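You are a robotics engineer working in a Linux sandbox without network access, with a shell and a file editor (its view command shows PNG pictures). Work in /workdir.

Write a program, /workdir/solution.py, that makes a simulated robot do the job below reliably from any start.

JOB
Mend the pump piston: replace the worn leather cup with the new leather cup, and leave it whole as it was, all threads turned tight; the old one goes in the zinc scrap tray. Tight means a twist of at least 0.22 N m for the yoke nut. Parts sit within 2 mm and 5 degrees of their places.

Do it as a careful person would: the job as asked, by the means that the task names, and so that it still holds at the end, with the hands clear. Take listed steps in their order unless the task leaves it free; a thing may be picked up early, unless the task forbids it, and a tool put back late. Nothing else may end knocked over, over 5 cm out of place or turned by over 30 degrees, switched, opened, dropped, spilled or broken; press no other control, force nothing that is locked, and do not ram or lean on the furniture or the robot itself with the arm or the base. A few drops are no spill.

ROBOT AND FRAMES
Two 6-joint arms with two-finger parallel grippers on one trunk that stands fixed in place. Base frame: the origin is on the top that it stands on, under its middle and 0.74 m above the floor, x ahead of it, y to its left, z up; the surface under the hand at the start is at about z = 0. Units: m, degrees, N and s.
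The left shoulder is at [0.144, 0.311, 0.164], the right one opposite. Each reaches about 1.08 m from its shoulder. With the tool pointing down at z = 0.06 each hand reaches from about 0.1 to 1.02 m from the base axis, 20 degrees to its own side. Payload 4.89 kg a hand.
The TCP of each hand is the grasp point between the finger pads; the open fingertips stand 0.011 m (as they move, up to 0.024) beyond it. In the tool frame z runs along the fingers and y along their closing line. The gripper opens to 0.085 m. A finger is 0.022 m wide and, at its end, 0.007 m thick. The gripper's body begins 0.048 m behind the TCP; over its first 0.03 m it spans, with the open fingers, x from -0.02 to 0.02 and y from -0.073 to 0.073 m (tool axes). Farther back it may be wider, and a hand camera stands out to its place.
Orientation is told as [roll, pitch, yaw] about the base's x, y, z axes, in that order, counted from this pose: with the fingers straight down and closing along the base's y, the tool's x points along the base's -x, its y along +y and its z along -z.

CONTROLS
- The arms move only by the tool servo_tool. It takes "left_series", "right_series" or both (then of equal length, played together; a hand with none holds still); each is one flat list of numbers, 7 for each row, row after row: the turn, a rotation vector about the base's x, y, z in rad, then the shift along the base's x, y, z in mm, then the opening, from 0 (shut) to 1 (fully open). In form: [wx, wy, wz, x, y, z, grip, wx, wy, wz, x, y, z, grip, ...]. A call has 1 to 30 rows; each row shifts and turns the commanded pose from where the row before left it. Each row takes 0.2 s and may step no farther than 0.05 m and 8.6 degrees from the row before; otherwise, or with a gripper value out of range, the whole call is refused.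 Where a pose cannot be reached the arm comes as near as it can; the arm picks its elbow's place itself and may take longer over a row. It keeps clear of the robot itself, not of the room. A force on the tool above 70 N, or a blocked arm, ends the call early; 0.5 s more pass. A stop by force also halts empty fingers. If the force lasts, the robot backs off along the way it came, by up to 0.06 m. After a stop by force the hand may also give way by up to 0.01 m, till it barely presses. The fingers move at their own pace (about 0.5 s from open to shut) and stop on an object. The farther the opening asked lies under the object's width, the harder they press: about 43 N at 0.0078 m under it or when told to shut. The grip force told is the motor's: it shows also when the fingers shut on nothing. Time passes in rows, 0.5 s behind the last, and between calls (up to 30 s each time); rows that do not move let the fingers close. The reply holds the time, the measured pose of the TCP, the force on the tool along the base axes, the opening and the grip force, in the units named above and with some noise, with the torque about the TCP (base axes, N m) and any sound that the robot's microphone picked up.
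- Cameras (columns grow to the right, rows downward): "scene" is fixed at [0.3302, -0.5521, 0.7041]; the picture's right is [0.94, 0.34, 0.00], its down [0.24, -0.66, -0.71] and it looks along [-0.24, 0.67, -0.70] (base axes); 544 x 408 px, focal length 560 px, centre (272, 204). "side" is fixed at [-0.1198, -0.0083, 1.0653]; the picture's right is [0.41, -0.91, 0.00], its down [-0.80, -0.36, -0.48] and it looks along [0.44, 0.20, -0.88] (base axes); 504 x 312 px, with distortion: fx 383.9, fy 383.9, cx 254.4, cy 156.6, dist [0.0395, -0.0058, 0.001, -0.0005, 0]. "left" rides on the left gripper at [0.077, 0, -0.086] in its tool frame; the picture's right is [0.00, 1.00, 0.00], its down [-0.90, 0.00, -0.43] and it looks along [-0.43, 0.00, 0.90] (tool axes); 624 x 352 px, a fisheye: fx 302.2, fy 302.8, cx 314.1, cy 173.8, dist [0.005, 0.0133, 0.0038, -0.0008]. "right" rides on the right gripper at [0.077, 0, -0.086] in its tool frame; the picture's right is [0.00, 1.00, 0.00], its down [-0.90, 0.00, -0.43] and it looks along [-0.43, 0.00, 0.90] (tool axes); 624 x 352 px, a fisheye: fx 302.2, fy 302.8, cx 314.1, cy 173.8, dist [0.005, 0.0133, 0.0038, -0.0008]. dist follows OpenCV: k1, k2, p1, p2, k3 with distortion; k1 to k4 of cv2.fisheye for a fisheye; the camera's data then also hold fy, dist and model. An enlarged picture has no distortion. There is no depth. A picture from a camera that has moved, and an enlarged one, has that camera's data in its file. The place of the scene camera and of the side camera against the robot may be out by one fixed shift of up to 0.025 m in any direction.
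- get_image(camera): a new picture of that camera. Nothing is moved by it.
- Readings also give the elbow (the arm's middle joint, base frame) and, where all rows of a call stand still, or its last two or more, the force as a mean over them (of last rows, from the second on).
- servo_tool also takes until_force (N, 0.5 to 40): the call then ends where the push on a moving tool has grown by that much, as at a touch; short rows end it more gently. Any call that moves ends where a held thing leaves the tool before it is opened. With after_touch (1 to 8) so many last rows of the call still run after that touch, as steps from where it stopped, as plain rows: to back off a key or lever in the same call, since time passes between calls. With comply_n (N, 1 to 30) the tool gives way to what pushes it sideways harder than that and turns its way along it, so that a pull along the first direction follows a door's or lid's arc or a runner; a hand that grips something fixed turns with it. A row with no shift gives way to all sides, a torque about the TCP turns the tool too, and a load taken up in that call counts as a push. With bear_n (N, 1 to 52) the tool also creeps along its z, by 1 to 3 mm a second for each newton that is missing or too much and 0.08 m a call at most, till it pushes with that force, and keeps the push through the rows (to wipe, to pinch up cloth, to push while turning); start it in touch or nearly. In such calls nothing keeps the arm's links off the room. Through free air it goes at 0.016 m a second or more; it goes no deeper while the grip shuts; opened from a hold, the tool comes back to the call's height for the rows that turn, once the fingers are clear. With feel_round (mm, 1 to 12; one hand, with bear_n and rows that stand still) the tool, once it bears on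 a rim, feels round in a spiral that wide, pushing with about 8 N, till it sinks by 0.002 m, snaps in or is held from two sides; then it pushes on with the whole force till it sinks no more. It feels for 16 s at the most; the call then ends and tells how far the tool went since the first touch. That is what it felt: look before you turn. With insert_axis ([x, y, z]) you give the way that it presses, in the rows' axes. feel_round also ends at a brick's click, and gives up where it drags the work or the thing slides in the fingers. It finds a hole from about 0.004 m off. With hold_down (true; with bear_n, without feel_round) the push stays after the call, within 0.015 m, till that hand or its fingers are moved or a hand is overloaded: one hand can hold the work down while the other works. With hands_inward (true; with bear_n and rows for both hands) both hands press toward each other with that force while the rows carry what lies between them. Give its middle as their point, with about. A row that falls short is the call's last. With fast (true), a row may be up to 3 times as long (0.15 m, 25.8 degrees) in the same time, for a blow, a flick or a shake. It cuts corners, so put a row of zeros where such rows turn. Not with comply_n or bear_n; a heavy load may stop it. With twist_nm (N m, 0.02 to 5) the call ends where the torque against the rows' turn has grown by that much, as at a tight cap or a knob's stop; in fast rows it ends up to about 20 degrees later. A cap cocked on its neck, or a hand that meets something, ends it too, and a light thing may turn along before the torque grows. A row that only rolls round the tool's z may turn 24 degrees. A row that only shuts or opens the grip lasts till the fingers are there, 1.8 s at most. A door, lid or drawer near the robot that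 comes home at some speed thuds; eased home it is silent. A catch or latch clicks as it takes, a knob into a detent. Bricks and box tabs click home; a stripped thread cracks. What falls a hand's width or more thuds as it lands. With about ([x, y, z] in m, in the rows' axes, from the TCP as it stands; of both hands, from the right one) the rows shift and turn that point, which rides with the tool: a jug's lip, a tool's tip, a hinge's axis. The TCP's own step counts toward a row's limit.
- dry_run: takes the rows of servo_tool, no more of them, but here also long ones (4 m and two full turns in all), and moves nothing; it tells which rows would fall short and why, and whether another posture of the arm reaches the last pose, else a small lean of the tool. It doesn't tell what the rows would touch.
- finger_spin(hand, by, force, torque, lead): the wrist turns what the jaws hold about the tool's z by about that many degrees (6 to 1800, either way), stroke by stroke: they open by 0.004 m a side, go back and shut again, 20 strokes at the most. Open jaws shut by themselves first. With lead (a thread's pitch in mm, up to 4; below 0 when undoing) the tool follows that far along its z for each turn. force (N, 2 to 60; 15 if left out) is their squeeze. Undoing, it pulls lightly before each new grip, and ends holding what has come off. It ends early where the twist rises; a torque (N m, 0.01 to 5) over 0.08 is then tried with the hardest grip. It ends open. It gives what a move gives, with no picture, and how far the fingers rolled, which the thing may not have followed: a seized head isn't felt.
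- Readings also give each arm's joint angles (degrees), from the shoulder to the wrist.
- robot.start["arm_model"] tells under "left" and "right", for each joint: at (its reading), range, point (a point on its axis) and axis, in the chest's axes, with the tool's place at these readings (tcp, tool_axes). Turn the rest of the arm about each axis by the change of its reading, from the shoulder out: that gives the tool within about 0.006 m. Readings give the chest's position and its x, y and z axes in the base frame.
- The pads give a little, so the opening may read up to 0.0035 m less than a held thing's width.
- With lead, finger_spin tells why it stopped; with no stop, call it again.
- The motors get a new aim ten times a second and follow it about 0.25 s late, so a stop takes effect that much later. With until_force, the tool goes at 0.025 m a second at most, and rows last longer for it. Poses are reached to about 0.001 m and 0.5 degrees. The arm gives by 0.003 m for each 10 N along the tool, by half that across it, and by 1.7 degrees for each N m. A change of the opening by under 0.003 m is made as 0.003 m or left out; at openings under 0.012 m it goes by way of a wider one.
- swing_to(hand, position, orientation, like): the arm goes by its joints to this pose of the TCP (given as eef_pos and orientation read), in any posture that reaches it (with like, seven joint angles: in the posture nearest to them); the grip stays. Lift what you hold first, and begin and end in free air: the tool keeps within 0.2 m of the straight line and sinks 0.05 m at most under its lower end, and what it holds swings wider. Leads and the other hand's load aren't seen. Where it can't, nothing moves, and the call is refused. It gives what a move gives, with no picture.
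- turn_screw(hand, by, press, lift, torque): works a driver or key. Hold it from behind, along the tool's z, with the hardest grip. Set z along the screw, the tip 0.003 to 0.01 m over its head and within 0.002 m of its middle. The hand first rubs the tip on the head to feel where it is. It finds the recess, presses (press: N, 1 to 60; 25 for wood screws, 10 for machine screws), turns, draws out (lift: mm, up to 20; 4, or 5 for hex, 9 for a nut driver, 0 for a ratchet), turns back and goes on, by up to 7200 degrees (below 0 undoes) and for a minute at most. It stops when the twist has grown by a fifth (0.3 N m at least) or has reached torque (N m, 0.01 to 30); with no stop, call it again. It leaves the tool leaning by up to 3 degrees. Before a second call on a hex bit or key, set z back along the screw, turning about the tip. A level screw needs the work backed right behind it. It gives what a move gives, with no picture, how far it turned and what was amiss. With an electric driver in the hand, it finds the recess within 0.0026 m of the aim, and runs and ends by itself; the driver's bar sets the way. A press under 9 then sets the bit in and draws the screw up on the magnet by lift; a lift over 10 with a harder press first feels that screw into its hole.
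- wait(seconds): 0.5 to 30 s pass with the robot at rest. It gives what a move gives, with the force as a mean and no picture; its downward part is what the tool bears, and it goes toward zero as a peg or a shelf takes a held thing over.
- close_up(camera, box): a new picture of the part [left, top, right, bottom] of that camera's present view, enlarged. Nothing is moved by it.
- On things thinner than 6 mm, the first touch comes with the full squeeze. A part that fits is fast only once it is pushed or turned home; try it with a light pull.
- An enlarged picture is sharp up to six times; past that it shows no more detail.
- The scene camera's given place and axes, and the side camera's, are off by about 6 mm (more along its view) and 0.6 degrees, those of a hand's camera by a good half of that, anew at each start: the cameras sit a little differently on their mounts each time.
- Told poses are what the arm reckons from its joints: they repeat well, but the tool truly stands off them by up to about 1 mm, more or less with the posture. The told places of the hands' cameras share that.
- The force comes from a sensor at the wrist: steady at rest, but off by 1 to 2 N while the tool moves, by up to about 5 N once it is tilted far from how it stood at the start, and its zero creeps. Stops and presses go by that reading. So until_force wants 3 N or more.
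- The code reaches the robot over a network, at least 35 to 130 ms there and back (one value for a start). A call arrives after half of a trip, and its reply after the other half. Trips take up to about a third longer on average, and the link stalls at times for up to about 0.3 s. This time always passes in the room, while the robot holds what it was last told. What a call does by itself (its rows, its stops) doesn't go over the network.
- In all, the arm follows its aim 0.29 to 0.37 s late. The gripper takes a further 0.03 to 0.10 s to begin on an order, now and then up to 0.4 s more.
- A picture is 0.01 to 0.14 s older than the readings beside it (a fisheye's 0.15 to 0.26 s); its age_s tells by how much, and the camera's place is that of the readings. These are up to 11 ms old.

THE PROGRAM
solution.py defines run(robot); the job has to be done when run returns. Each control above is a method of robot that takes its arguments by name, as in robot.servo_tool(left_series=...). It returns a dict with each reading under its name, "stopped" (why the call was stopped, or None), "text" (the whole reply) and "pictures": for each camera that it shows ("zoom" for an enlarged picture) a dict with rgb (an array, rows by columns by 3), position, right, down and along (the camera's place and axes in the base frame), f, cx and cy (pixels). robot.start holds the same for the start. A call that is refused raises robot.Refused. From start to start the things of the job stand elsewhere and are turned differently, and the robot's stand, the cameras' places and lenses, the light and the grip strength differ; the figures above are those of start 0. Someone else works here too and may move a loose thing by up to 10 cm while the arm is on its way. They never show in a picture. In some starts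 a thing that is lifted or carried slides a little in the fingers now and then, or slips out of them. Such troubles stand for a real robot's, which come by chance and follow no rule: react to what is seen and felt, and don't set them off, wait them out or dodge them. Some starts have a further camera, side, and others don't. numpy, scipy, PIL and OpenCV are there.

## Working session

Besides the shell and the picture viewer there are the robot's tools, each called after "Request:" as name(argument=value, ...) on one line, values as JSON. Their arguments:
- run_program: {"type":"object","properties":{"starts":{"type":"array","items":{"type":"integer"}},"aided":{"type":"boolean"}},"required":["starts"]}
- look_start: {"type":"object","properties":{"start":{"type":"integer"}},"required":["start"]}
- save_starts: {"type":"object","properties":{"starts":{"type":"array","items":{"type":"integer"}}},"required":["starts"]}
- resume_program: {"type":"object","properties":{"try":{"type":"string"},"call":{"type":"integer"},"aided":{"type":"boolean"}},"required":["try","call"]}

Start 0 reads:
time: 0.0
left_eef_pos: [0.4592, 0.5584, 0.3442]
left_orientation: [0.0, -0.1, 0.0]
left_force: [0.1, 0.1, -0.3]
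left_wrist_torque: [-0.02, 0.01, 0.0]
left_opening: 0.0852
left_finger_force: 0.1
left_joint angles: [-37.7, -12.5, 0.0, 101.4, 89.0, 89.9, -37.7]
left_elbow: [-0.0078, 0.3579, 0.579]
right_eef_pos: [0.3868, 0.0327, 0.356]
right_orientation: [0.0, 0.0, 0.0]
right_force: [0.1, 0.1, -0.1]
right_wrist_torque: [-0.02, 0.01, 0.0]
right_opening: 0.0852
right_finger_force: 0.1
right_joint angles: [40.3, 6.8, 0.0, 81.5, 88.3, 90.0, 40.3]
right_elbow: [0.094, -0.382, 0.5861]
chest position: [0.0, -0.0, 0.1639]
chest axes: [[1.0, 0.0, 0.0], [0.0, 1.0, 0.0], [0.0, 0.0, 1.0]]
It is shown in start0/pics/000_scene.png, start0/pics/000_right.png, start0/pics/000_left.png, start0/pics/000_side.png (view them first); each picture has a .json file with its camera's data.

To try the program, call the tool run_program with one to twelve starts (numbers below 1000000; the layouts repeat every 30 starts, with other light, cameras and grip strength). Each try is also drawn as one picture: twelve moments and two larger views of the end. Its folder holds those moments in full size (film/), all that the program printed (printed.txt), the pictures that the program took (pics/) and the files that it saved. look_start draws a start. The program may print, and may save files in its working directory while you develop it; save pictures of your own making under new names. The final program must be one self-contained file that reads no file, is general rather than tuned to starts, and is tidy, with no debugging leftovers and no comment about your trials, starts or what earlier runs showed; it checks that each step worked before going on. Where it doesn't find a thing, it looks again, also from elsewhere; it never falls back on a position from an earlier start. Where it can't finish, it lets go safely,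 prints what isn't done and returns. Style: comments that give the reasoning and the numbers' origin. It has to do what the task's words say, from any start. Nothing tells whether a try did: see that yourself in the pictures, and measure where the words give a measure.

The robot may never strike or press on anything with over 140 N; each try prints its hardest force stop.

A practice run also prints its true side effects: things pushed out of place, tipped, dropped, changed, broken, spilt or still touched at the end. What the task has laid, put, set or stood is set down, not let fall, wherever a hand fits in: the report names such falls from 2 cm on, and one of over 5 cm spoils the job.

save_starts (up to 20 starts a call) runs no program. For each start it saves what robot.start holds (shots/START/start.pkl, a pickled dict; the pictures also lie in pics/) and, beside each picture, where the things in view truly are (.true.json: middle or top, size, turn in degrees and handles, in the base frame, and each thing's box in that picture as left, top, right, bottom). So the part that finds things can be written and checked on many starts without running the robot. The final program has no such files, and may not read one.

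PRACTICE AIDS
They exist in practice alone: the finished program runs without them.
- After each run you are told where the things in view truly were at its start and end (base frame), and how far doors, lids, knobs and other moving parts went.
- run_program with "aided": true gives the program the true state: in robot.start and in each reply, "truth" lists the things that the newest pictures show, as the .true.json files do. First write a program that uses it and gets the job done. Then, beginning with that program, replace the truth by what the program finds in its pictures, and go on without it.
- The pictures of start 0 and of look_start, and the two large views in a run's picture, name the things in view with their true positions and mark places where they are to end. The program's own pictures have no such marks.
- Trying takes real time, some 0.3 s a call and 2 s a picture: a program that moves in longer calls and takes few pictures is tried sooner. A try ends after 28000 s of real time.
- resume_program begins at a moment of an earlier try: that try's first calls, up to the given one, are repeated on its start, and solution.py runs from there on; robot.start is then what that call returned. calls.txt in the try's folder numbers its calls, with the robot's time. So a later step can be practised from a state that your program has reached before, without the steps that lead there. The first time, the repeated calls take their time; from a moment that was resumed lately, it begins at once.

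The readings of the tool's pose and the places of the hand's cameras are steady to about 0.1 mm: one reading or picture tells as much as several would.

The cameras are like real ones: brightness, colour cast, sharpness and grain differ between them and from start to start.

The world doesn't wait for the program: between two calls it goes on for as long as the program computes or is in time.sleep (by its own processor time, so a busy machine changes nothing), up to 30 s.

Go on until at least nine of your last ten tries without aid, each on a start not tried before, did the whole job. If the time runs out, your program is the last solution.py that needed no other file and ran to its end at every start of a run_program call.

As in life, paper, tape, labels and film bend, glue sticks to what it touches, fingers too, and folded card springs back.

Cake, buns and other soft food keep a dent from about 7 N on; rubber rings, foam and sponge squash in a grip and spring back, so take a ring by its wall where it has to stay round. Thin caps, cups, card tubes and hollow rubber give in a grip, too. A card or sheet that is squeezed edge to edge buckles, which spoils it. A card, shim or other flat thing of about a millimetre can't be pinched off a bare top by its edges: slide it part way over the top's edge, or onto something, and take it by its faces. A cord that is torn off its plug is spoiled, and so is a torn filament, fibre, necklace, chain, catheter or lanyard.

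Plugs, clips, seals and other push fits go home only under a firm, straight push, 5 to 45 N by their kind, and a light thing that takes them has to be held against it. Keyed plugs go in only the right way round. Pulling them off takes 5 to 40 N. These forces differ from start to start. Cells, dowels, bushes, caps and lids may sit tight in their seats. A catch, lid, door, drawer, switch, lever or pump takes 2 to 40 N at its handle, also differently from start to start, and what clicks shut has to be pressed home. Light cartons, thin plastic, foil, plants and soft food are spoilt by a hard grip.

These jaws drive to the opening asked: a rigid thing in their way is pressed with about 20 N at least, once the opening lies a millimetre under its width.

```bash
cd /workdir; ls -laR . | head -50; cat start0/pics/*.json; nproc; free -g; python3 -V
```

```text
.:
total 16
drwxr-xr-x  4 agent agent 4096 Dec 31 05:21 .
drwxr-xr-x 22 root  root  4096 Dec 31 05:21 ..
drwxr-xr-x  2 agent agent 4096 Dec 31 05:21 pics
drwxr-xr-x  3 agent agent 4096 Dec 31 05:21 start0

./pics:
total 8
drwxr-xr-x 2 agent agent 4096 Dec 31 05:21 .
drwxr-xr-x 4 agent agent 4096 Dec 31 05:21 ..

./start0:
total 12
drwxr-xr-x 3 agent agent 4096 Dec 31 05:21 .
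drwxr-xr-x 4 agent agent 4096 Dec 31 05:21 ..
drwxr-xr-x 2 agent agent 4096 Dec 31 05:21 pics

./start0/pics:
total 1260
drwxr-xr-x 2 agent agent   4096 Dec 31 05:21 .
drwxr-xr-x 3 agent agent   4096 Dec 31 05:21 ..
-rw-r--r-- 1 agent agent    270 Jan  1  1970 000_left.json
-rw-r--r-- 1 agent agent 341223 Jan  1  1970 000_left.png
-rw-r--r-- 1 agent agent    270 Jan  1  1970 000_right.json
-rw-r--r-- 1 agent agent 295679 Jan  1  1970 000_right.png
-rw-r--r-- 1 agent agent    198 Jan  1  1970 000_scene.json
-rw-r--r-- 1 agent agent 371646 Jan  1  1970 000_scene.png
-rw-r--r-- 1 agent agent    276 Jan  1  1970 000_side.json
-rw-r--r-- 1 agent agent 247579 Jan  1  1970 000_side.png
{"position": [0.3812, 0.559, 0.4299], "right": [-0.0003, 1.0, -0.0005], "down": [0.9018, 0.0005, 0.4323], "along": [0.4323, -0.0003, -0.9018], "f": 302.2, "cx": 314.1, "cy": 173.8, "fy": 302.8, "dist": [0.005, 0.0133, 0.0038, -0.0008], "model": "fisheye", "age_s": 0.22}{"position": [0.3107, 0.0321, 0.4428], "right": [-0.0007, 1.0, 0.0003], "down": [0.9027, 0.0005, 0.4303], "along": [0.4303, 0.0005, -0.9027], "f": 302.2, "cx": 314.1, "cy": 173.8, "fy": 302.8, "dist": [0.005, 0.0133, 0.0038, -0.0008], "model": "fisheye", "age_s": 0.234}{"position": [0.3302, -0.5521, 0.7041], "right": [0.9415, 0.3369, 0.0], "down": [0.2368, -0.6617, -0.7114], "along": [-0.2397, 0.6698, -0.7028], "f": 560.5, "cx": 272.0, "cy": 204.0, "age_s": 0.111}{"position": [-0.1198, -0.0083, 1.0653], "right": [0.4145, -0.91, 0.0], "down": [-0.7987, -0.3638, -0.4792], "along": [0.4361, 0.1986, -0.8777], "f": 383.9, "cx": 254.4, "cy": 156.6, "fy": 383.9, "dist": [0.0395, -0.0058, 0.001, -0.0005, 0], "model": "radial", "age_s": 0.132}2
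               total        used        free      shared  buff/cache   available
Mem:               3           0           3           0           0           3
Swap:              0           0           0
Python 3.13.15
```

View /workdir/start0/pics/000_scene.png

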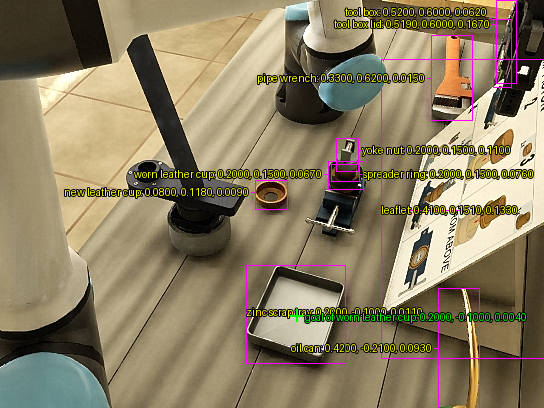

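View /workdir/start0/pics/000_right.png

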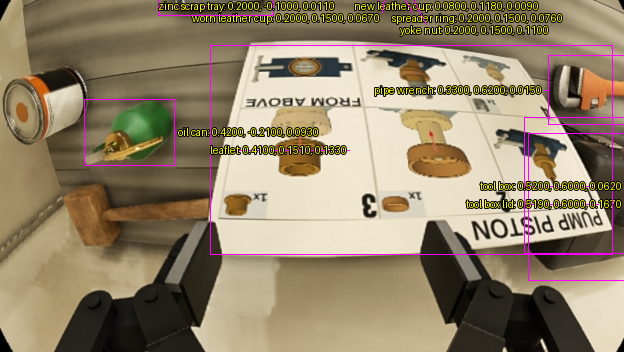

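View /workdir/start0/pics/000_left.png

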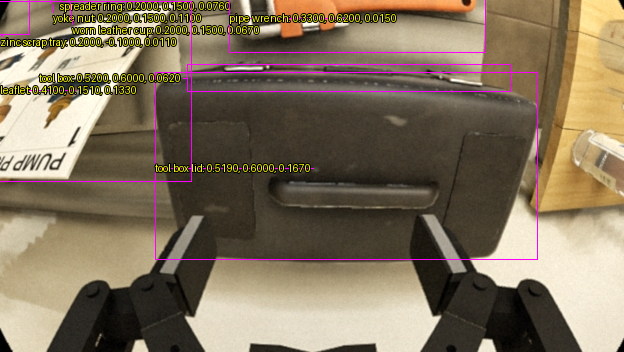

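View /workdir/start0/pics/000_side.png

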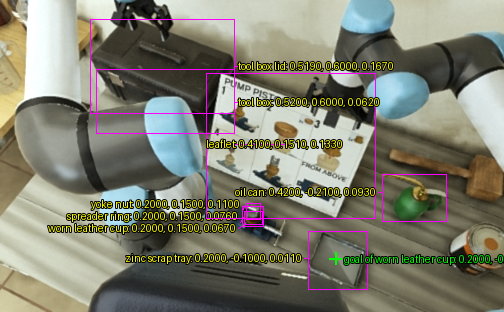

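Request:
save_starts(starts=[0,1,2,3,4,5,6,7,8,9,10,11,12,13,14,15,16,17,18,19])

```text
shots/0: start.pkl, pics/000_scene.true.json, pics/000_right.true.json, pics/000_left.true.json, pics/000_side.true.json
shots/1: start.pkl, pics/000_scene.true.json, pics/000_right.true.json, pics/000_left.true.json, pics/000_side.true.json
shots/2: start.pkl, pics/000_scene.true.json, pics/000_right.true.json, pics/000_left.true.json, pics/000_side.true.json
shots/3: start.pkl, pics/000_scene.true.json, pics/000_right.true.json, pics/000_left.true.json, pics/000_side.true.json
shots/4: start.pkl, pics/000_scene.true.json, pics/000_right.true.json, pics/000_left.true.json, pics/000_side.true.json
shots/5: start.pkl, pics/000_scene.true.json, pics/000_right.true.json, pics/000_left.true.json, pics/000_side.true.json
shots/6: start.pkl, pics/000_scene.true.json, pics/000_right.true.json, pics/000_left.true.json, pics/000_side.true.json
shots/7: start.pkl, pics/000_scene.true.json, pics/000_right.true.json, pics/000_left.true.json, pics/000_side.true.json
shots/8: start.pkl, pics/000_scene.true.json, pics/000_right.true.json, pics/000_left.true.json, pics/000_side.true.json
shots/9: start.pkl, pics/000_scene.true.json, pics/000_right.true.json, pics/000_left.true.json, pics/000_side.true.json
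shots/10: start.pkl, pics/000_scene.true.json, pics/000_right.true.json, pics/000_left.true.json, pics/000_side.true.json
shots/11: start.pkl, pics/000_scene.true.json, pics/000_right.true.json, pics/000_left.true.json, pics/000_side.true.json
shots/12: start.pkl, pics/000_scene.true.json, pics/000_right.true.json, pics/000_left.true.json, pics/000_side.true.json
shots/13: start.pkl, pics/000_scene.true.json, pics/000_right.true.json, pics/000_left.true.json, pics/000_side.true.json
shots/14: start.pkl, pics/000_scene.true.json, pics/000_right.true.json, pics/000_left.true.json, pics/000_side.true.json
shots/15: start.pkl, pics/000_scene.true.json, pics/000_right.true.json, pics/000_left.true.json, pics/000_side.true.json
shots/16: start.pkl, pics/000_scene.true.json, pics/000_right.true.json, pics/000_left.true.json, pics/000_side.true.json
shots/17: start.pkl, pics/000_scene.true.json, pics/000_right.true.json, pics/000_left.true.json, pics/000_side.true.json
shots/18: start.pkl, pics/000_scene.true.json, pics/000_right.true.json, pics/000_left.true.json, pics/000_side.true.json
shots/19: start.pkl, pics/000_scene.true.json, pics/000_right.true.json, pics/000_left.true.json, pics/000_side.true.json
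```

```bash
cd /workdir; ls shots/0/pics; cat shots/0/pics/000_scene.true.json; echo; python3 -c "
import pickle,pprint
d=pickle.load(open('shots/0/start.pkl','rb'))
for k,v in d.items():
    if k=='pictures':
        for c,p in v.items(): print(c,{a:(b.shape if a=='rgb' else b) for a,b in p.items()})
    else: print(k, repr(v))
"
```

```text
000_left.json
000_left.png
000_left.true.json
000_right.json
000_right.png
000_right.true.json
000_scene.json
000_scene.png
000_scene.true.json
000_side.json
000_side.png
000_side.true.json
{"time_s": 0.0, "things": [{"name": "new leather cup", "centre": [0.08, 0.118, 0.009], "size": [0.057, 0.057, 0.017], "yaw": 179.0, "tilt": 0, "foot_top_z": [0.0, 0.017], "box": [255, 180, 287, 209]}, {"name": "spreader ring", "centre": [0.2, 0.15, 0.076], "size": [0.047, 0.047, 0.028], "yaw": -90.0, "tilt": 0, "foot_top_z": [0.062, 0.09], "box": [331, 164, 359, 181]}, {"name": "yoke nut", "centre": [0.2, 0.15, 0.11], "size": [0.036, 0.036, 0.04], "yaw": -90.0, "tilt": 0, "foot_top_z": [0.09, 0.13], "box": [336, 138, 358, 171]}, {"name": "worn leather cup", "centre": [0.2, 0.15, 0.067], "size": [0.057, 0.057, 0.017], "yaw": -90.0, "tilt": 0, "foot_top_z": [0.058, 0.075], "box": [328, 161, 363, 189]}, {"name": "scrap", "top": [0.2, -0.1, 0.004], "size": [0.124, 0.104], "yaw": -90.0}, {"name": "tool box lid", "centre": [0.519, 0.6, 0.167], "handles": [[0.413, 0.604, 0.131]], "moves": "turns", "axis": [0.03, 1.0, 0.0], "pivot": [0.626, 0.596, 0.125], "now": -0.0, "shut_open": [0.0, 105.0], "box": [496, 0, 516, 83]}, {"name": "leaflet", "centre": [0.41, 0.151, 0.133], "size": [0.42, 0.193, 0.265], "yaw": -90.0, "tilt": 0, "foot_top_z": [0.0, 0.265], "box": [381, 59, 544, 358]}, {"name": "tool box", "centre": [0.52, 0.6, 0.062], "size": [0.4, 0.208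, 0.123], "yaw": -92.0, "tilt": 0, "foot_top_z": [0.0, 0.123], "box": [493, 19, 511, 87]}, {"name": "pipe wrench", "centre": [0.33, 0.62, 0.015], "size": [0.338, 0.079, 0.03], "yaw": -84.0, "tilt": 0, "foot_top_z": [0.0, 0.03], "handles": [[0.322, 0.68, 0.015]], "box": [431, 35, 472, 120]}, {"name": "oil can", "centre": [0.42, -0.21, 0.093], "size": [0.186, 0.078, 0.186], "yaw": -75.0, "tilt": 0, "foot_top_z": [0.0, 0.186], "handles": [[0.444, -0.298, 0.06]], "box": [438, 288, 479, 408]}, {"name": "zinc scrap tray", "centre": [0.2, -0.1, 0.011], "size": [0.13, 0.11, 0.022], "yaw": -90.0, "tilt": 0, "foot_top_z": [0.0, 0.022], "box": [246, 265, 345, 363]}]}
stopped None
text 'time: 0.0\nleft_eef_pos: [0.4592, 0.5584, 0.3442]\nleft_orientation: [0.0, -0.1, 0.0]\nleft_force: [0.1, 0.1, -0.3]\nleft_wrist_torque: [-0.02, 0.01, 0.0]\nleft_opening: 0.0852\nleft_finger_force: 0.1\nleft_joint angles: [-37.7, -12.5, 0.0, 101.4, 89.0, 89.9, -37.7]\nleft_elbow: [-0.0078, 0.3579, 0.579]\nright_eef_pos: [0.3868, 0.0327, 0.356]\nright_orientation: [0.0, 0.0, 0.0]\nright_force: [0.1, 0.1, -0.1]\nright_wrist_torque: [-0.02, 0.01, 0.0]\nright_opening: 0.0852\nright_finger_force: 0.1\nright_joint angles: [40.3, 6.8, 0.0, 81.5, 88.3, 90.0, 40.3]\nright_elbow: [0.094, -0.382, 0.5861]\nchest position: [0.0, -0.0, 0.1639]\nchest axes: [[1.0, 0.0, 0.0], [0.0, 1.0, 0.0], [0.0, 0.0, 1.0]]'
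time 0.0
left_eef_pos [0.4592, 0.5584, 0.3442]
left_orientation [0.0, -0.1, 0.0]
left_force [0.1, 0.1, -0.3]
left_wrist_torque [-0.02, 0.01, 0.0]
left_opening 0.0852
left_finger_force 0.1
left_joint angles [-37.7, -12.5, 0.0, 101.4, 89.0, 89.9, -37.7]
left_elbow [-0.0078, 0.3579, 0.579]
right_eef_pos [0.3868, 0.0327, 0.356]
right_orientation [0.0, 0.0, 0.0]
right_force [0.1, 0.1, -0.1]
right_wrist_torque [-0.02, 0.01, 0.0]
right_opening 0.0852
right_finger_force 0.1
right_joint angles [40.3, 6.8, 0.0, 81.5, 88.3, 90.0, 40.3]
right_elbow [0.094, -0.382, 0.5861]
chest position [0.0, -0.0, 0.1639]
chest axes [[1.0, 0.0, 0.0], [0.0, 1.0, 0.0], [0.0, 0.0, 1.0]]
scene {'position': array([ 0.3302, -0.5521,  0.7041]), 'right': array([0.9415, 0.3369, 0.    ]), 'down': array([ 0.2368, -0.6617, -0.7114]), 'along': array([-0.2397,  0.6698, -0.7028]), 'f': 560.5, 'cx': 272.0, 'cy': 204.0, 'age_s': 0.111, 'rgb': (408, 544, 3)}
right {'position': array([0.3107, 0.0321, 0.4428]), 'right': array([-7.e-04,  1.e+00,  3.e-04]), 'down': array([9.027e-01, 5.000e-04, 4.303e-01]), 'along': array([ 4.303e-01,  5.000e-04, -9.027e-01]), 'f': 302.2, 'cx': 314.1, 'cy': 173.8, 'fy': 302.8, 'dist': array([ 0.005 ,  0.0133,  0.0038, -0.0008]), 'model': 'fisheye', 'age_s': 0.234, 'rgb': (352, 624, 3)}
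left {'position': array([0.3812, 0.559 , 0.4299]), 'right': array([-3.e-04,  1.e+00, -5.e-04]), 'down': array([9.018e-01, 5.000e-04, 4.323e-01]), 'along': array([ 4.323e-01, -3.000e-04, -9.018e-01]), 'f': 302.2, 'cx': 314.1, 'cy': 173.8, 'fy': 302.8, 'dist': array([ 0.005 ,  0.0133,  0.0038, -0.0008]), 'model': 'fisheye', 'age_s': 0.22, 'rgb': (352, 624, 3)}
side {'position': array([-0.1198, -0.0083,  1.0653]), 'right': array([ 0.4145, -0.91  ,  0.    ]), 'down': array([-0.7987, -0.3638, -0.4792]), 'along': array([ 0.4361,  0.1986, -0.8777]), 'f': 383.9, 'cx': 254.4, 'cy': 156.6, 'fy': 383.9, 'dist': array([ 0.0395, -0.0058,  0.001 , -0.0005,  0.    ]), 'model': 'radial', 'age_s': 0.132, 'rgb': (312, 504, 3)}
arm_model {'left': {'at': [-37.7, -12.46, 0.01, 101.42, 89.03, 89.92, -37.72], 'range': [[-170.0, 170.0], [-95.0, 112.0], [0.0, 0.0], [2.0, 164.0], [-66.0, 273.0], [-170.0, 170.0], [-175.0, 175.0]], 'point': [[0.06, 0.42, 0.0], [0.1444, 0.3108, 0.0], [0.1444, 0.3108, 0.0], [-0.0083, 0.3584, 0.415], [0.3018, 0.5981, 0.4222], [0.3795, 0.4976, 0.4222], [0.4588, 0.5587, 0.3223]], 'axis': [[0.0, 0.0, -1.0], [-0.6115, 0.7912, 0.0], [0.0, 0.0, 0.0], [-0.6115, 0.7912, 0.0], [0.6115, -0.7912, 0.0], [0.7912, 0.6115, 0.0012], [-0.0018, 0.0004, 1.0]], 'slides': [False, False, False, False, False, False, False], 'tcp': [0.4591, 0.5586, 0.1802], 'tool_axes': [[-1.0, 0.0004, -0.0018], [0.0004, 1.0, -0.0004], [0.0018, -0.0004, -1.0]]}, 'right': {'at': [40.26, 6.77, 0.0, 81.47, 88.26, 89.98, 40.26], 'range': [[-170.0, 170.0], [-95.0, 112.0], [0.0, 0.0], [2.0, 164.0], [-66.0, 273.0], [-170.0, 170.0], [-175.0, 175.0]], 'point': [[0.06, -0.42, 0.0], [-0.0292, -0.3147, 0.0], [-0.0292, -0.3147, 0.0], [0.0937, -0.3823, 0.4221], [0.3927, -0.1291, 0.4341], [0.3106, -0.0321, 0.4341], [0.3869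, 0.0325, 0.3341]], 'axis': [[0.0, 0.0, 1.0], [-0.6463, 0.7631, 0.0], [0.0, 0.0, 0.0], [-0.6463, 0.7631, 0.0], [0.6463, -0.7631, 0.0], [-0.7631, -0.6463, -0.0002], [0.0, 0.0004, -1.0]], 'slides': [False, False, False, False, False, False, False], 'tcp': [0.3869, 0.0326, 0.1921], 'tool_axes': [[-1.0, -0.0001, 0.0], [-0.0001, 1.0, 0.0004], [0.0, 0.0004, -1.0]]}}
```

```bash
cd /workdir; python3 -c "
import pickle,json,glob
for s in range(20):
    d=pickle.load(open(f'shots/{s}/start.pkl','rb'))
    T={}
    for f in glob.glob(f'shots/{s}/pics/*.true.json'):
        j=json.load(open(f))
        L=j if isinstance(j,list) else j.get('things',j)
        for t in L: T[t['name']]=t
    print(s, d['left_eef_pos'], d['right_eef_pos'], d['left_orientation'], d['right_orientation'], d['chest position'], list(d['pictures']), d['pictures']['scene']['position'], d['pictures']['scene']['rgb'].shape)
    for n,t in T.items(): print('    ',n,{k:v for k,v in t.items() if k not in('name','box')})
" | cut -c1-260 | head -70; pip list 2>/dev/null
```

```text
0 [0.4592, 0.5584, 0.3442] [0.3868, 0.0327, 0.356] [0.0, -0.1, 0.0] [0.0, 0.0, 0.0] [0.0, -0.0, 0.1639] ['scene', 'right', 'left', 'side'] [ 0.3302 -0.5521  0.7041] (408, 544, 3)
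     new leather cup {'centre': [0.08, 0.118, 0.009], 'size': [0.057, 0.057, 0.017], 'yaw': 179.0, 'tilt': 0, 'foot_top_z': [0.0, 0.017]}
     spreader ring {'centre': [0.2, 0.15, 0.076], 'size': [0.047, 0.047, 0.028], 'yaw': -90.0, 'tilt': 0, 'foot_top_z': [0.062, 0.09]}
     yoke nut {'centre': [0.2, 0.15, 0.11], 'size': [0.036, 0.036, 0.04], 'yaw': -90.0, 'tilt': 0, 'foot_top_z': [0.09, 0.13]}
     worn leather cup {'centre': [0.2, 0.15, 0.067], 'size': [0.057, 0.057, 0.017], 'yaw': -90.0, 'tilt': 0, 'foot_top_z': [0.058, 0.075]}
     scrap {'top': [0.2, -0.1, 0.004], 'size': [0.124, 0.104], 'yaw': -90.0}
     tool box lid {'centre': [0.519, 0.6, 0.167], 'handles': [[0.413, 0.604, 0.131]], 'moves': 'turns', 'axis': [0.03, 1.0, 0.0], 'pivot': [0.626, 0.596, 0.125], 'now': -0.0, 'shut_open': [0.0, 105.0]}
     leaflet {'centre': [0.41, 0.151, 0.133], 'size': [0.42, 0.193, 0.265], 'yaw': -90.0, 'tilt': 0, 'foot_top_z': [0.0, 0.265]}
     tool box {'centre': [0.52, 0.6, 0.062], 'size': [0.4, 0.208, 0.123], 'yaw': -92.0, 'tilt': 0, 'foot_top_z': [0.0, 0.123]}
     pipe wrench {'centre': [0.33, 0.62, 0.015], 'size': [0.338, 0.079, 0.03], 'yaw': -84.0, 'tilt': 0, 'foot_top_z': [0.0, 0.03], 'handles': [[0.322, 0.68, 0.015]]}
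     oil can {'centre': [0.42, -0.21, 0.093], 'size': [0.186, 0.078, 0.186], 'yaw': -75.0, 'tilt': 0, 'foot_top_z': [0.0, 0.186], 'handles': [[0.444, -0.298, 0.06]]}
     zinc scrap tray {'centre': [0.2, -0.1, 0.011], 'size': [0.13, 0.11, 0.022], 'yaw': -90.0, 'tilt': 0, 'foot_top_z': [0.0, 0.022]}
1 [0.55, 0.3823, 0.3773] [0.5355, -0.1668, 0.3582] [0.0, 0.0, 0.0] [0.0, 0.0, 0.0] [-0.0, 0.0, 0.1642] ['scene', 'right', 'left', 'side'] [-0.0813 -0.0201  0.8201] (408, 544, 3)
     new leather cup {'centre': [0.194, 0.188, 0.009], 'size': [0.057, 0.057, 0.017], 'yaw': 179.0, 'tilt': 0, 'foot_top_z': [0.0, 0.017]}
     spreader ring {'centre': [0.2, 0.05, 0.076], 'size': [0.047, 0.047, 0.028], 'yaw': -90.0, 'tilt': 0, 'foot_top_z': [0.062, 0.09]}
     yoke nut {'centre': [0.2, 0.05, 0.11], 'size': [0.036, 0.036, 0.04], 'yaw': -90.0, 'tilt': 0, 'foot_top_z': [0.09, 0.13]}
     worn leather cup {'centre': [0.2, 0.05, 0.067], 'size': [0.057, 0.057, 0.017], 'yaw': -90.0, 'tilt': 0, 'foot_top_z': [0.058, 0.075]}
     scrap {'top': [0.2, -0.2, 0.004], 'size': [0.124, 0.104], 'yaw': -90.0}
     tool box lid {'centre': [0.519, 0.5, 0.167], 'handles': [[0.413, 0.504, 0.131]], 'moves': 'turns', 'axis': [0.03, 1.0, 0.0], 'pivot': [0.626, 0.496, 0.125], 'now': -0.0, 'shut_open': [0.0, 105.0]}
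     tool box {'centre': [0.52, 0.5, 0.062], 'size': [0.4, 0.208, 0.123], 'yaw': -92.0, 'tilt': 0, 'foot_top_z': [0.0, 0.123]}
     oil can {'centre': [0.42, -0.31, 0.093], 'size': [0.186, 0.078, 0.186], 'yaw': -75.0, 'tilt': 0, 'foot_top_z': [0.0, 0.186], 'handles': [[0.444, -0.398, 0.06]]}
     leaflet {'centre': [0.406, 0.045, 0.133], 'size': [0.42, 0.193, 0.265], 'yaw': -86.0, 'tilt': 0, 'foot_top_z': [0.0, 0.265]}
     pipe wrench {'centre': [0.33, 0.52, 0.015], 'size': [0.338, 0.079, 0.03], 'yaw': -84.0, 'tilt': 0, 'foot_top_z': [0.0, 0.03], 'handles': [[0.322, 0.58, 0.015]]}
2 [0.502, 0.2512, 0.3393] [0.5504, -0.1093, 0.3247] [0.0, 0.0, 0.0] [0.0, 0.0, 0.0] [0.0001, 0.0002, 0.1639] ['scene', 'right', 'left', 'side'] [ 0.0968 -0.6173  0.643 ] (408, 544, 3)
     new leather cup {'centre': [0.289, 0.011, 0.009], 'size': [0.057, 0.057, 0.017], 'yaw': 71.0, 'tilt': 0, 'foot_top_z': [0.0, 0.017]}
     spreader ring {'centre': [0.2, 0.1, 0.076], 'size': [0.047, 0.047, 0.028], 'yaw': -90.0, 'tilt': 0, 'foot_top_z': [0.062, 0.09]}
     yoke nut {'centre': [0.2, 0.1, 0.11], 'size': [0.036, 0.036, 0.04], 'yaw': -90.0, 'tilt': 0, 'foot_top_z': [0.09, 0.13]}
     worn leather cup {'centre': [0.2, 0.1, 0.067], 'size': [0.057, 0.057, 0.017], 'yaw': -90.0, 'tilt': 0, 'foot_top_z': [0.058, 0.075]}
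     scrap {'top': [0.2, -0.15, 0.004], 'size': [0.124, 0.104], 'yaw': -90.0}
     leaflet {'centre': [0.511, 0.079, 0.133], 'size': [0.42, 0.193, 0.265], 'yaw': -96.0, 'tilt': 0, 'foot_top_z': [0.0, 0.265]}
     tool box lid {'centre': [0.519, 0.55, 0.167], 'handles': [[0.413, 0.554, 0.131]], 'moves': 'turns', 'axis': [0.03, 1.0, 0.0], 'pivot': [0.626, 0.546, 0.125], 'now': -0.0, 'shut_open': [0.0, 105.0]}
     oil can {'centre': [0.42, -0.26, 0.093], 'size': [0.186, 0.078, 0.186], 'yaw': -75.0, 'tilt': 0, 'foot_top_z': [0.0, 0.186], 'handles': [[0.444, -0.348, 0.06]]}
     tool box {'centre': [0.52, 0.55, 0.062], 'size': [0.4, 0.208, 0.123], 'yaw': -92.0, 'tilt': 0, 'foot_top_z': [0.0, 0.123]}
     wooden mallet {'centre': [0.59, -0.35, 0.03], 'size': [0.307, 0.115, 0.061], 'yaw': -86.0, 'tilt': 0, 'foot_top_z': [0.0, 0.061], 'handles': [[0.585, -0.282, 0.018]]}
3 [0.5366, 0.5197, 0.3654] [0.3878, 0.0216, 0.3419] [0.0, 0.0, 0.0] [0.0, 0.0, 0.0] [-0.0, -0.0001, 0.1642] ['scene', 'right', 'left', 'side'] [ 0.1424 -0.3629  0.9601] (408, 544, 3)
     new leather cup {'centre': [0.195, 0.298, 0.009], 'size': [0.057, 0.057, 0.017], 'yaw': -34.0, 'tilt': 0, 'foot_top_z': [0.0, 0.017]}
     spreader ring {'centre': [0.2, 0.1, 0.076], 'size': [0.047, 0.047, 0.028], 'yaw': -90.0, 'tilt': 0, 'foot_top_z': [0.062, 0.09]}
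     yoke nut {'centre': [0.2, 0.1, 0.11], 'size': [0.036, 0.036, 0.04], 'yaw': -90.0, 'tilt': 0, 'foot_top_z': [0.09, 0.13]}
     worn leather cup {'centre': [0.2, 0.1, 0.067], 'size': [0.057, 0.057, 0.017], 'yaw': -90.0, 'tilt': 0, 'foot_top_z': [0.058, 0.075]}
     scrap {'top': [0.2, -0.15, 0.004], 'size': [0.124, 0.104], 'yaw': -90.0}
     tool box lid {'centre': [0.519, 0.55, 0.167], 'handles': [[0.413, 0.554, 0.131]], 'moves': 'turns', 'axis': [0.03, 1.0, 0.0], 'pivot': [0.626, 0.546, 0.125], 'now': -0.0, 'shut_open': [0.0, 105.0]}
     leaflet {'centre': [0.497, 0.104, 0.133], 'size': [0.42, 0.193, 0.265], 'yaw': -84.0, 'tilt': 0, 'foot_top_z': [0.0, 0.265]}
     tool box {'centre': [0.52, 0.55, 0.062], 'size': [0.4, 0.208, 0.123], 'yaw': -92.0, 'tilt': 0, 'foot_top_z': [0.0, 0.123]}
     pipe wrench {'centre': [0.33, 0.57, 0.015], 'size': [0.338, 0.079, 0.03], 'yaw': -84.0, 'tilt': 0, 'foot_top_z': [0.0, 0.03], 'handles': [[0.322, 0.63, 0.015]]}
     zinc scrap tray {'centre': [0.2, -0.15, 0.011], 'size': [0.13, 0.11, 0.022], 'yaw': -90.0, 'tilt': 0, 'foot_top_z': [0.0, 0.022]}
     oil can {'centre': [0.42, -0.26, 0.093], 'size': [0.186, 0.078, 0.186], 'yaw': -75.0, 'tilt': 0, 'foot_top_z': [0.0, 0.186], 'handles': [[0.444, -0.348, 0.06]]}
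4 [0.5799, 0.5641, 0.3784] [0.4679, -0.0812, 0.4017] [0.0, -0.1, 0.1] [0.0, 0.0, 0.0] [0.0, -0.0, 0.1639] ['scene', 'right', 'left', 'side'] [-0.0253 -0.2896  0.957 ] (408, 544, 3)
     new leather cup {'centre': [0.243, 0.285, 0.009], 'size': [0.057, 0.057, 0.017], 'yaw': 166.0, 'tilt': 0, 'foot_top_z': [0.0, 0.017]}
     spreader ring {'centre': [0.3, 0.1, 0.076], 'size': [0.047, 0.047, 0.028], 'yaw': -90.0, 'tilt': 0, 'foot_top_z': [0.062, 0.09]}
     yoke nut {'centre': [0.3, 0.1, 0.11], 'size': [0.036, 0.036, 0.04], 'yaw': -90.0, 'tilt': 0, 'foot_top_z': [0.09, 0.13]}
     worn leather cup {'centre': [0.3, 0.1, 0.067], 'size': [0.057, 0.057, 0.017], 'yaw': -90.0, 'tilt': 0, 'foot_top_z': [0.058, 0.075]}
     scrap {'top': [0.3, -0.15, 0.004], 'size': [0.124, 0.104], 'yaw': -90.0}
     tool box lid {'centre': [0.619, 0.55, 0.167], 'handles': [[0.513, 0.554, 0.131]], 'moves': 'turns', 'axis': [0.03, 1.0, 0.0], 'pivot': [0.726, 0.547, 0.125], 'now': -0.0, 'shut_open': [0.0, 105.0]}
     tool box {'centre': [0.62, 0.55, 0.062], 'size': [0.4, 0.208, 0.123], 'yaw': -92.0, 'tilt': 0, 'foot_top_z': [0.0, 0.123]}
     leaflet {'centre': [0.612, 0.101, 0.133], 'size': [0.42, 0.193, 0.265], 'yaw': -80.0, 'tilt': 0, 'foot_top_z': [0.0, 0.265]}
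     pipe wrench {'centre': [0.43, 0.57, 0.015], 'size': [0.338, 0.079, 0.03], 'yaw': -84.0, 'tilt': 0, 'foot_top_z': [0.0, 0.03], 'handles': [[0.422, 0.63, 0.015]]}
     oil can {'centre': [0.52, -0.259, 0.093], 'size': [0.186, 0.078, 0.186], 'yaw': -75.0, 'tilt': 0, 'foot_top_z': [0.0, 0.186], 'handles': [[0.544, -0.348, 0.06]]}
     zinc scrap tray {'centre': [0.3, -0.15, 0.011], 'size': [0.13, 0.11, 0.022], 'yaw': -90.0, 'tilt': 0, 'foot_top_z': [0.0, 0.022]}
5 [0.566, 0.3206, 0.4026] [0.5449, -0.1359, 0.3178] [0.0, -0.1, 0.0] [0.0, 0.1, -0.1] [0.0001, -0.0, 0.164] ['scene', 'right', 'left', 'side'] [ 0.3138 -0.5138  0.8784] (408, 544, 3)
     new leather cup {'centre': [0.174, 0.101, 0.009], 'size': [0.057, 0.057, 0.017], 'yaw': -115.0, 'tilt': 0, 'foot_top_z': [0.0, 0.017]}
     spreader ring {'centre': [0.3, 0.1, 0.076], 'size': [0.047, 0.047, 0.028], 'yaw': -90.0, 'tilt': 0, 'foot_top_z': [0.062, 0.09]}
     yoke nut {'centre': [0.3, 0.1, 0.11], 'size': [0.036, 0.036, 0.04], 'yaw': -90.0, 'tilt': 0, 'foot_top_z': [0.09, 0.13]}
     worn leather cup {'centre': [0.3, 0.1, 0.067], 'size': [0.057, 0.057, 0.017], 'yaw': -90.0, 'tilt': 0, 'foot_top_z': [0.058, 0.075]}
     scrap {'top': [0.3, -0.15, 0.004], 'size': [0.124, 0.104], 'yaw': -90.0}
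     oil can {'centre': [0.52, -0.26, 0.093], 'size': [0.186, 0.078, 0.186], 'yaw': -75.0, 'tilt': 0, 'foot_top_z': [0.0, 0.186], 'handles': [[0.544, -0.348, 0.06]]}
     tool box lid {'centre': [0.619, 0.55, 0.167], 'handles': [[0.513, 0.554, 0.131]], 'moves': 'turns', 'axis': [0.03, 1.0, 0.0], 'pivot': [0.726, 0.546, 0.125], 'now': -0.0, 'shut_open': [0.0, 105.0]}
     leaflet {'centre': [0.55, 0.119, 0.133], 'size': [0.42, 0.193, 0.265], 'yaw': -90.0, 'tilt': 0, 'foot_top_z': [0.0, 0.265]}
     zinc scrap tray {'centre': [0.3, -0.15, 0.011], 'size': [0.13, 0.11, 0.022], 'yaw': -90.0, 'tilt': 0, 'foot_top_z': [0.0, 0.022]}
     tool box {'centre': [0.62, 0.55, 0.062], 'size': [0.4, 0.208, 0.123], 'yaw': -92.0, 'tilt': 0, 'foot_top_z': [0.0, 0.123]}
     wood varnish tin {'centre': [0.46, -0.47, 0.059], 'size': [0.108, 0.108, 0.118], 'yaw': -90.0, 'tilt': 0, 'foot_top_z': [0.0, 0.118]}Traceback (most recent call last):
  File "<string>", line 11, in <module>
    for n,t in T.items(): print('    ',n,{k:v for k,v in t.items() if k not in('name','box')})
                          ~~~~~^^^^^^^^^^^^^^^^^^^^^^^^^^^^^^^^^^^^^^^^^^^^^^^^^^^^^^^^^^^^^^^
BrokenPipeError: [Errno 32] Broken pipe
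```

```bash
cd /workdir; cat > summ.py <<'E'
import pickle,json,glob,sys,os
for s in sorted(map(int,os.listdir('shots'))):
    d=pickle.load(open(f'shots/{s}/start.pkl','rb'))
    T={}
    for f in glob.glob(f'shots/{s}/pics/*.true.json'):
        for t in json.load(open(f))['things']: T[t['name']]=t
    g=lambda n:(T[n]['centre'][:2],T[n]['yaw']) if n in T else None
    print(s,'L',d['left_eef_pos'][:2],'R',d['right_eef_pos'][:2],len(d['pictures']),'nut',T['yoke nut']['centre'],T['yoke nut']['size'],'new',g('new leather cup')[0],'tray',T['scrap']['top'][:2] if 'scrap' in T else None,'leaf',g('leaflet'))
E
python3 summ.py; python3 - <<'E'
from PIL import Image
import numpy as np
for part in range(2):
    W=Image.new('RGB',(544*4,408*3))
    for i in range(12):
        s=part*12+i
        if s>=20: break
        W.paste(Image.open(f'/workdir/shots/{s}/pics/000_scene.png'),((i%4)*544,(i//4)*408))
    W.save(f'/workdir/pics/scenes{part}.png')
E
python3 -c "import cv2,scipy,numpy;print(cv2.__version__,scipy.__version__,numpy.__version__)"
```

```text
0 L [0.4592, 0.5584] R [0.3868, 0.0327] 4 nut [0.2, 0.15, 0.11] [0.036, 0.036, 0.04] new [0.08, 0.118] tray [0.2, -0.1] leaf ([0.41, 0.151], -90.0)
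1 L [0.55, 0.3823] R [0.5355, -0.1668] 4 nut [0.2, 0.05, 0.11] [0.036, 0.036, 0.04] new [0.194, 0.188] tray [0.2, -0.2] leaf ([0.406, 0.045], -86.0)
2 L [0.502, 0.2512] R [0.5504, -0.1093] 4 nut [0.2, 0.1, 0.11] [0.036, 0.036, 0.04] new [0.289, 0.011] tray [0.2, -0.15] leaf ([0.511, 0.079], -96.0)
3 L [0.5366, 0.5197] R [0.3878, 0.0216] 4 nut [0.2, 0.1, 0.11] [0.036, 0.036, 0.04] new [0.195, 0.298] tray [0.2, -0.15] leaf ([0.497, 0.104], -84.0)
4 L [0.5799, 0.5641] R [0.4679, -0.0812] 4 nut [0.3, 0.1, 0.11] [0.036, 0.036, 0.04] new [0.243, 0.285] tray [0.3, -0.15] leaf ([0.612, 0.101], -80.0)
5 L [0.566, 0.3206] R [0.5449, -0.1359] 4 nut [0.3, 0.1, 0.11] [0.036, 0.036, 0.04] new [0.174, 0.101] tray [0.3, -0.15] leaf ([0.55, 0.119], -90.0)
6 L [0.5147, 0.2226] R [0.4967, -0.2606] 4 nut [0.3, 0.0, 0.11] [0.036, 0.036, 0.04] new [0.206, 0.169] tray [0.3, -0.25] leaf ([0.613, -0.013], -91.0)
7 L [0.5665, 0.5547] R [0.5595, 0.0399] 4 nut [0.2, 0.1, 0.11] [0.036, 0.036, 0.04] new [0.197, 0.35] tray [0.2, -0.15] leaf ([0.487, 0.086], -82.0)
8 L [0.5611, 0.0081] R [0.5324, -0.4304] 4 nut [0.2, -0.05, 0.11] [0.036, 0.036, 0.04] new [0.243, 0.08] tray [0.2, -0.3] leaf ([0.414, -0.051], -90.0)
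9 L [0.5642, 0.288] R [0.5193, -0.2126] 4 nut [0.3, 0.05, 0.11] [0.036, 0.036, 0.04] new [0.098, 0.107] tray [0.3, -0.2] leaf ([0.555, 0.038], -83.0)
10 L [0.5523, 0.0983] R [0.6292, -0.3986] 4 nut [0.25, 0.0, 0.11] [0.036, 0.036, 0.04] new [0.14, 0.007] tray [0.25, -0.25] leaf ([0.511, -0.022], -93.0)
11 L [0.5327, 0.1747] R [0.5325, -0.2678] 4 nut [0.2, 0.05, 0.11] [0.036, 0.036, 0.04] new [0.331, 0.039] tray [0.2, -0.2] leaf ([0.511, 0.045], -98.0)
12 L [0.5492, 0.1151] R [0.4977, -0.2584] 4 nut [0.2, 0.0, 0.11] [0.036, 0.036, 0.04] new [0.068, 0.13] tray [0.2, -0.25] leaf ([0.419, -0.019], -97.0)
13 L [0.5156, 0.22] R [0.4626, -0.1076] 4 nut [0.3, 0.05, 0.11] [0.036, 0.036, 0.04] new [0.321, 0.194] tray [0.3, -0.2] leaf ([0.534, 0.045], -90.0)
14 L [0.4701, 0.484] R [0.4739, -0.0192] 4 nut [0.3, 0.15, 0.11] [0.036, 0.036, 0.04] new [0.147, 0.228] tray [0.3, -0.1] leaf ([0.609, 0.152], -95.0)
15 L [0.5575, 0.0597] R [0.5256, -0.4356] 4 nut [0.3, -0.05, 0.11] [0.036, 0.036, 0.04] new [0.215, -0.103] tray [0.3, -0.3] leaf ([0.575, -0.033], -92.0)
16 L [0.5571, 0.4481] R [0.559, -0.0494] 4 nut [0.3, 0.1, 0.11] [0.036, 0.036, 0.04] new [0.229, 0.258] tray [0.3, -0.15] leaf ([0.59, 0.102], -102.0)
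17 L [0.5414, 0.1474] R [0.5871, -0.3625] 4 nut [0.2, 0.0, 0.11] [0.036, 0.036, 0.04] new [0.276, 0.16] tray [0.2, -0.25] leaf ([0.517, -0.029], -91.0)
18 L [0.3868, -0.0359] R [0.3743, -0.4753] 4 nut [0.2, -0.05, 0.11] [0.036, 0.036, 0.04] new [0.093, 0.05] tray [0.2, -0.3] leaf ([0.452, -0.054], -106.0)
19 L [0.4728, 0.0463] R [0.5303, -0.3324] 4 nut [0.25, -0.05, 0.11] [0.036, 0.036, 0.04] new [0.313, 0.125] tray [0.25, -0.3] leaf ([0.494, -0.077], -86.0)
4.12.0 1.16.1 2.3.5
```

View /workdir/pics/scenes0.png

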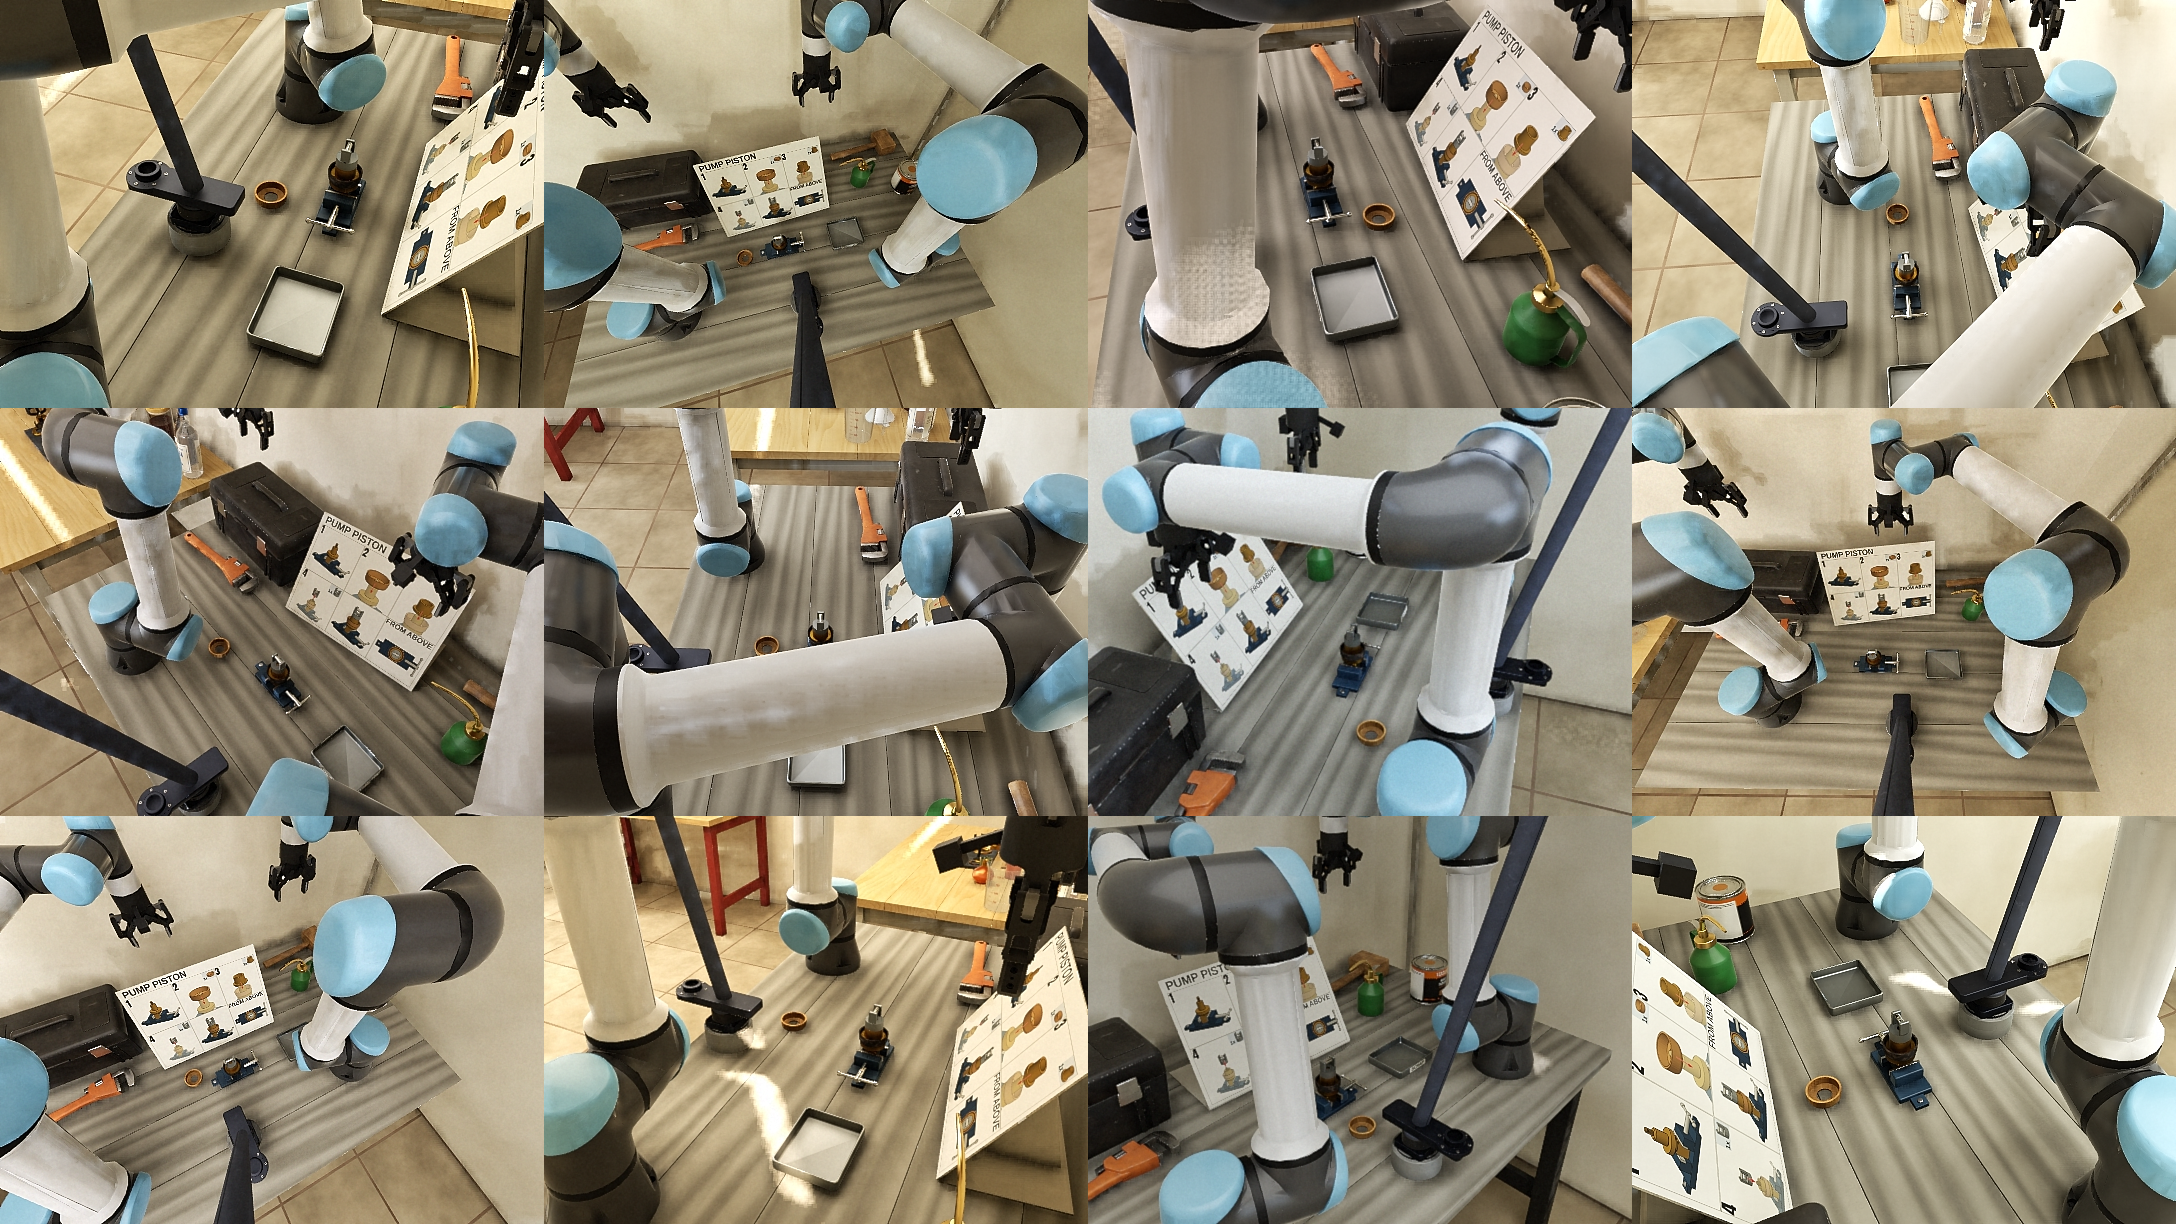

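```bash
cd /workdir; mkdir -p dev; cat > dev/base.py <<'E'
import numpy as np, pickle, cv2
from scipy.spatial.transform import Rotation as Rot
R0=np.diag([-1.,1.,-1.])
def ori(rpy): return Rot.from_euler('xyz',rpy,degrees=True)
class Arm:
    def __init__(s,robot,side,st):
        s.r=robot; s.side=side; s.st=st; s.grip=min(1.0,st['last'][side+'_opening']/0.085)
    @property
    def last(s): return s.st['last']
    @property
    def pos(s): return np.array(s.last[s.side+'_eef_pos'])
    @property
    def rpy(s): return np.array(s.last[s.side+'_orientation'])
    def show(s,tag=''):
        l=s.last;p=s.side
        print(tag,'t',l['time'],l[p+'_eef_pos'],l[p+'_orientation'],'F',l[p+'_force'],'T',l[p+'_wrist_torque'],'op',l[p+'_opening'],'gf',l[p+'_finger_force'],'stop',l['stopped'])
    def rows(s,rows,**k):
        s.st['last']=s.r.servo_tool(**{s.side+'_series':[float(v) for r in rows for v in r]},**k); return s.last
    def go(s,p=None,rpy=None,grip=None,step=0.04,**k):
        if grip is not None: s.grip=grip
        d=np.zeros(3) if p is None else np.array(p)-s.pos
        w=np.zeros(3) if rpy is None else (ori(rpy)*ori(s.rpy).inv()).as_rotvec()
        n=int(max(1,np.ceil(np.linalg.norm(d)/step),np.ceil(np.degrees(np.linalg.norm(w))/8)))
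        rows=[[*(w/n),*(d*1000/n),s.grip]]*n
        while rows:
            s.rows(rows[:30],**k); rows=rows[30:]
            if s.last['stopped']: break
        return s.last
def setup(robot):
    st={'last':robot.start}
    return Arm(robot,'left',st),Arm(robot,'right',st)
def save(name,pic):
    cv2.imwrite(name+'.png',pic['rgb'][:,:,::-1]); pickle.dump(pic,open(name+'.pkl','wb'))
def truth(rep):
    t=rep['truth']
    return t
E
cat > dev/e1.py <<'E'
def run(robot):
    L,R=setup(robot)
    print(robot.start['truth'])
    r=robot.close_up(camera='scene',box=[175,120,315,225]); save('leaf',r['pictures']['zoom']); print(r['text']); print({k:v for k,v in r['pictures']['zoom'].items() if k!='rgb'},r['pictures']['zoom']['rgb'].shape)
    R.go([0.25,0.09,0.36]); R.show(); print(R.last['text']); print(R.last.keys(), R.last['pictures'].keys())
    r=robot.get_image(camera='right'); save('a',r['pictures']['right'])
    R.go([0.33,0.09,0.30],[0,-30,0]); R.show()
    r=robot.get_image(camera='right'); save('b',r['pictures']['right'])
    r=robot.close_up(camera='right',box=[150,0,470,260]); save('bz',r['pictures']['zoom']); print({k:v for k,v in r['pictures']['zoom'].items() if k!='rgb'},r['pictures']['zoom']['rgb'].shape)
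    R.go([0.2,0.1,0.18],[0,0,0]); R.show()
    r=robot.get_image(camera='right'); save('c',r['pictures']['right'])
    r=robot.close_up(camera='right',box=[232,80,392,240]); save('cz',r['pictures']['zoom']); print({k:v for k,v in r['pictures']['zoom'].items() if k!='rgb'},r['pictures']['zoom']['rgb'].shape)
    r=robot.close_up(camera='scene',box=[200,220,290,288]); save('sz',r['pictures']['zoom'])
E
cat dev/base.py dev/e1.py > solution.py
```

```text
(no output)
```

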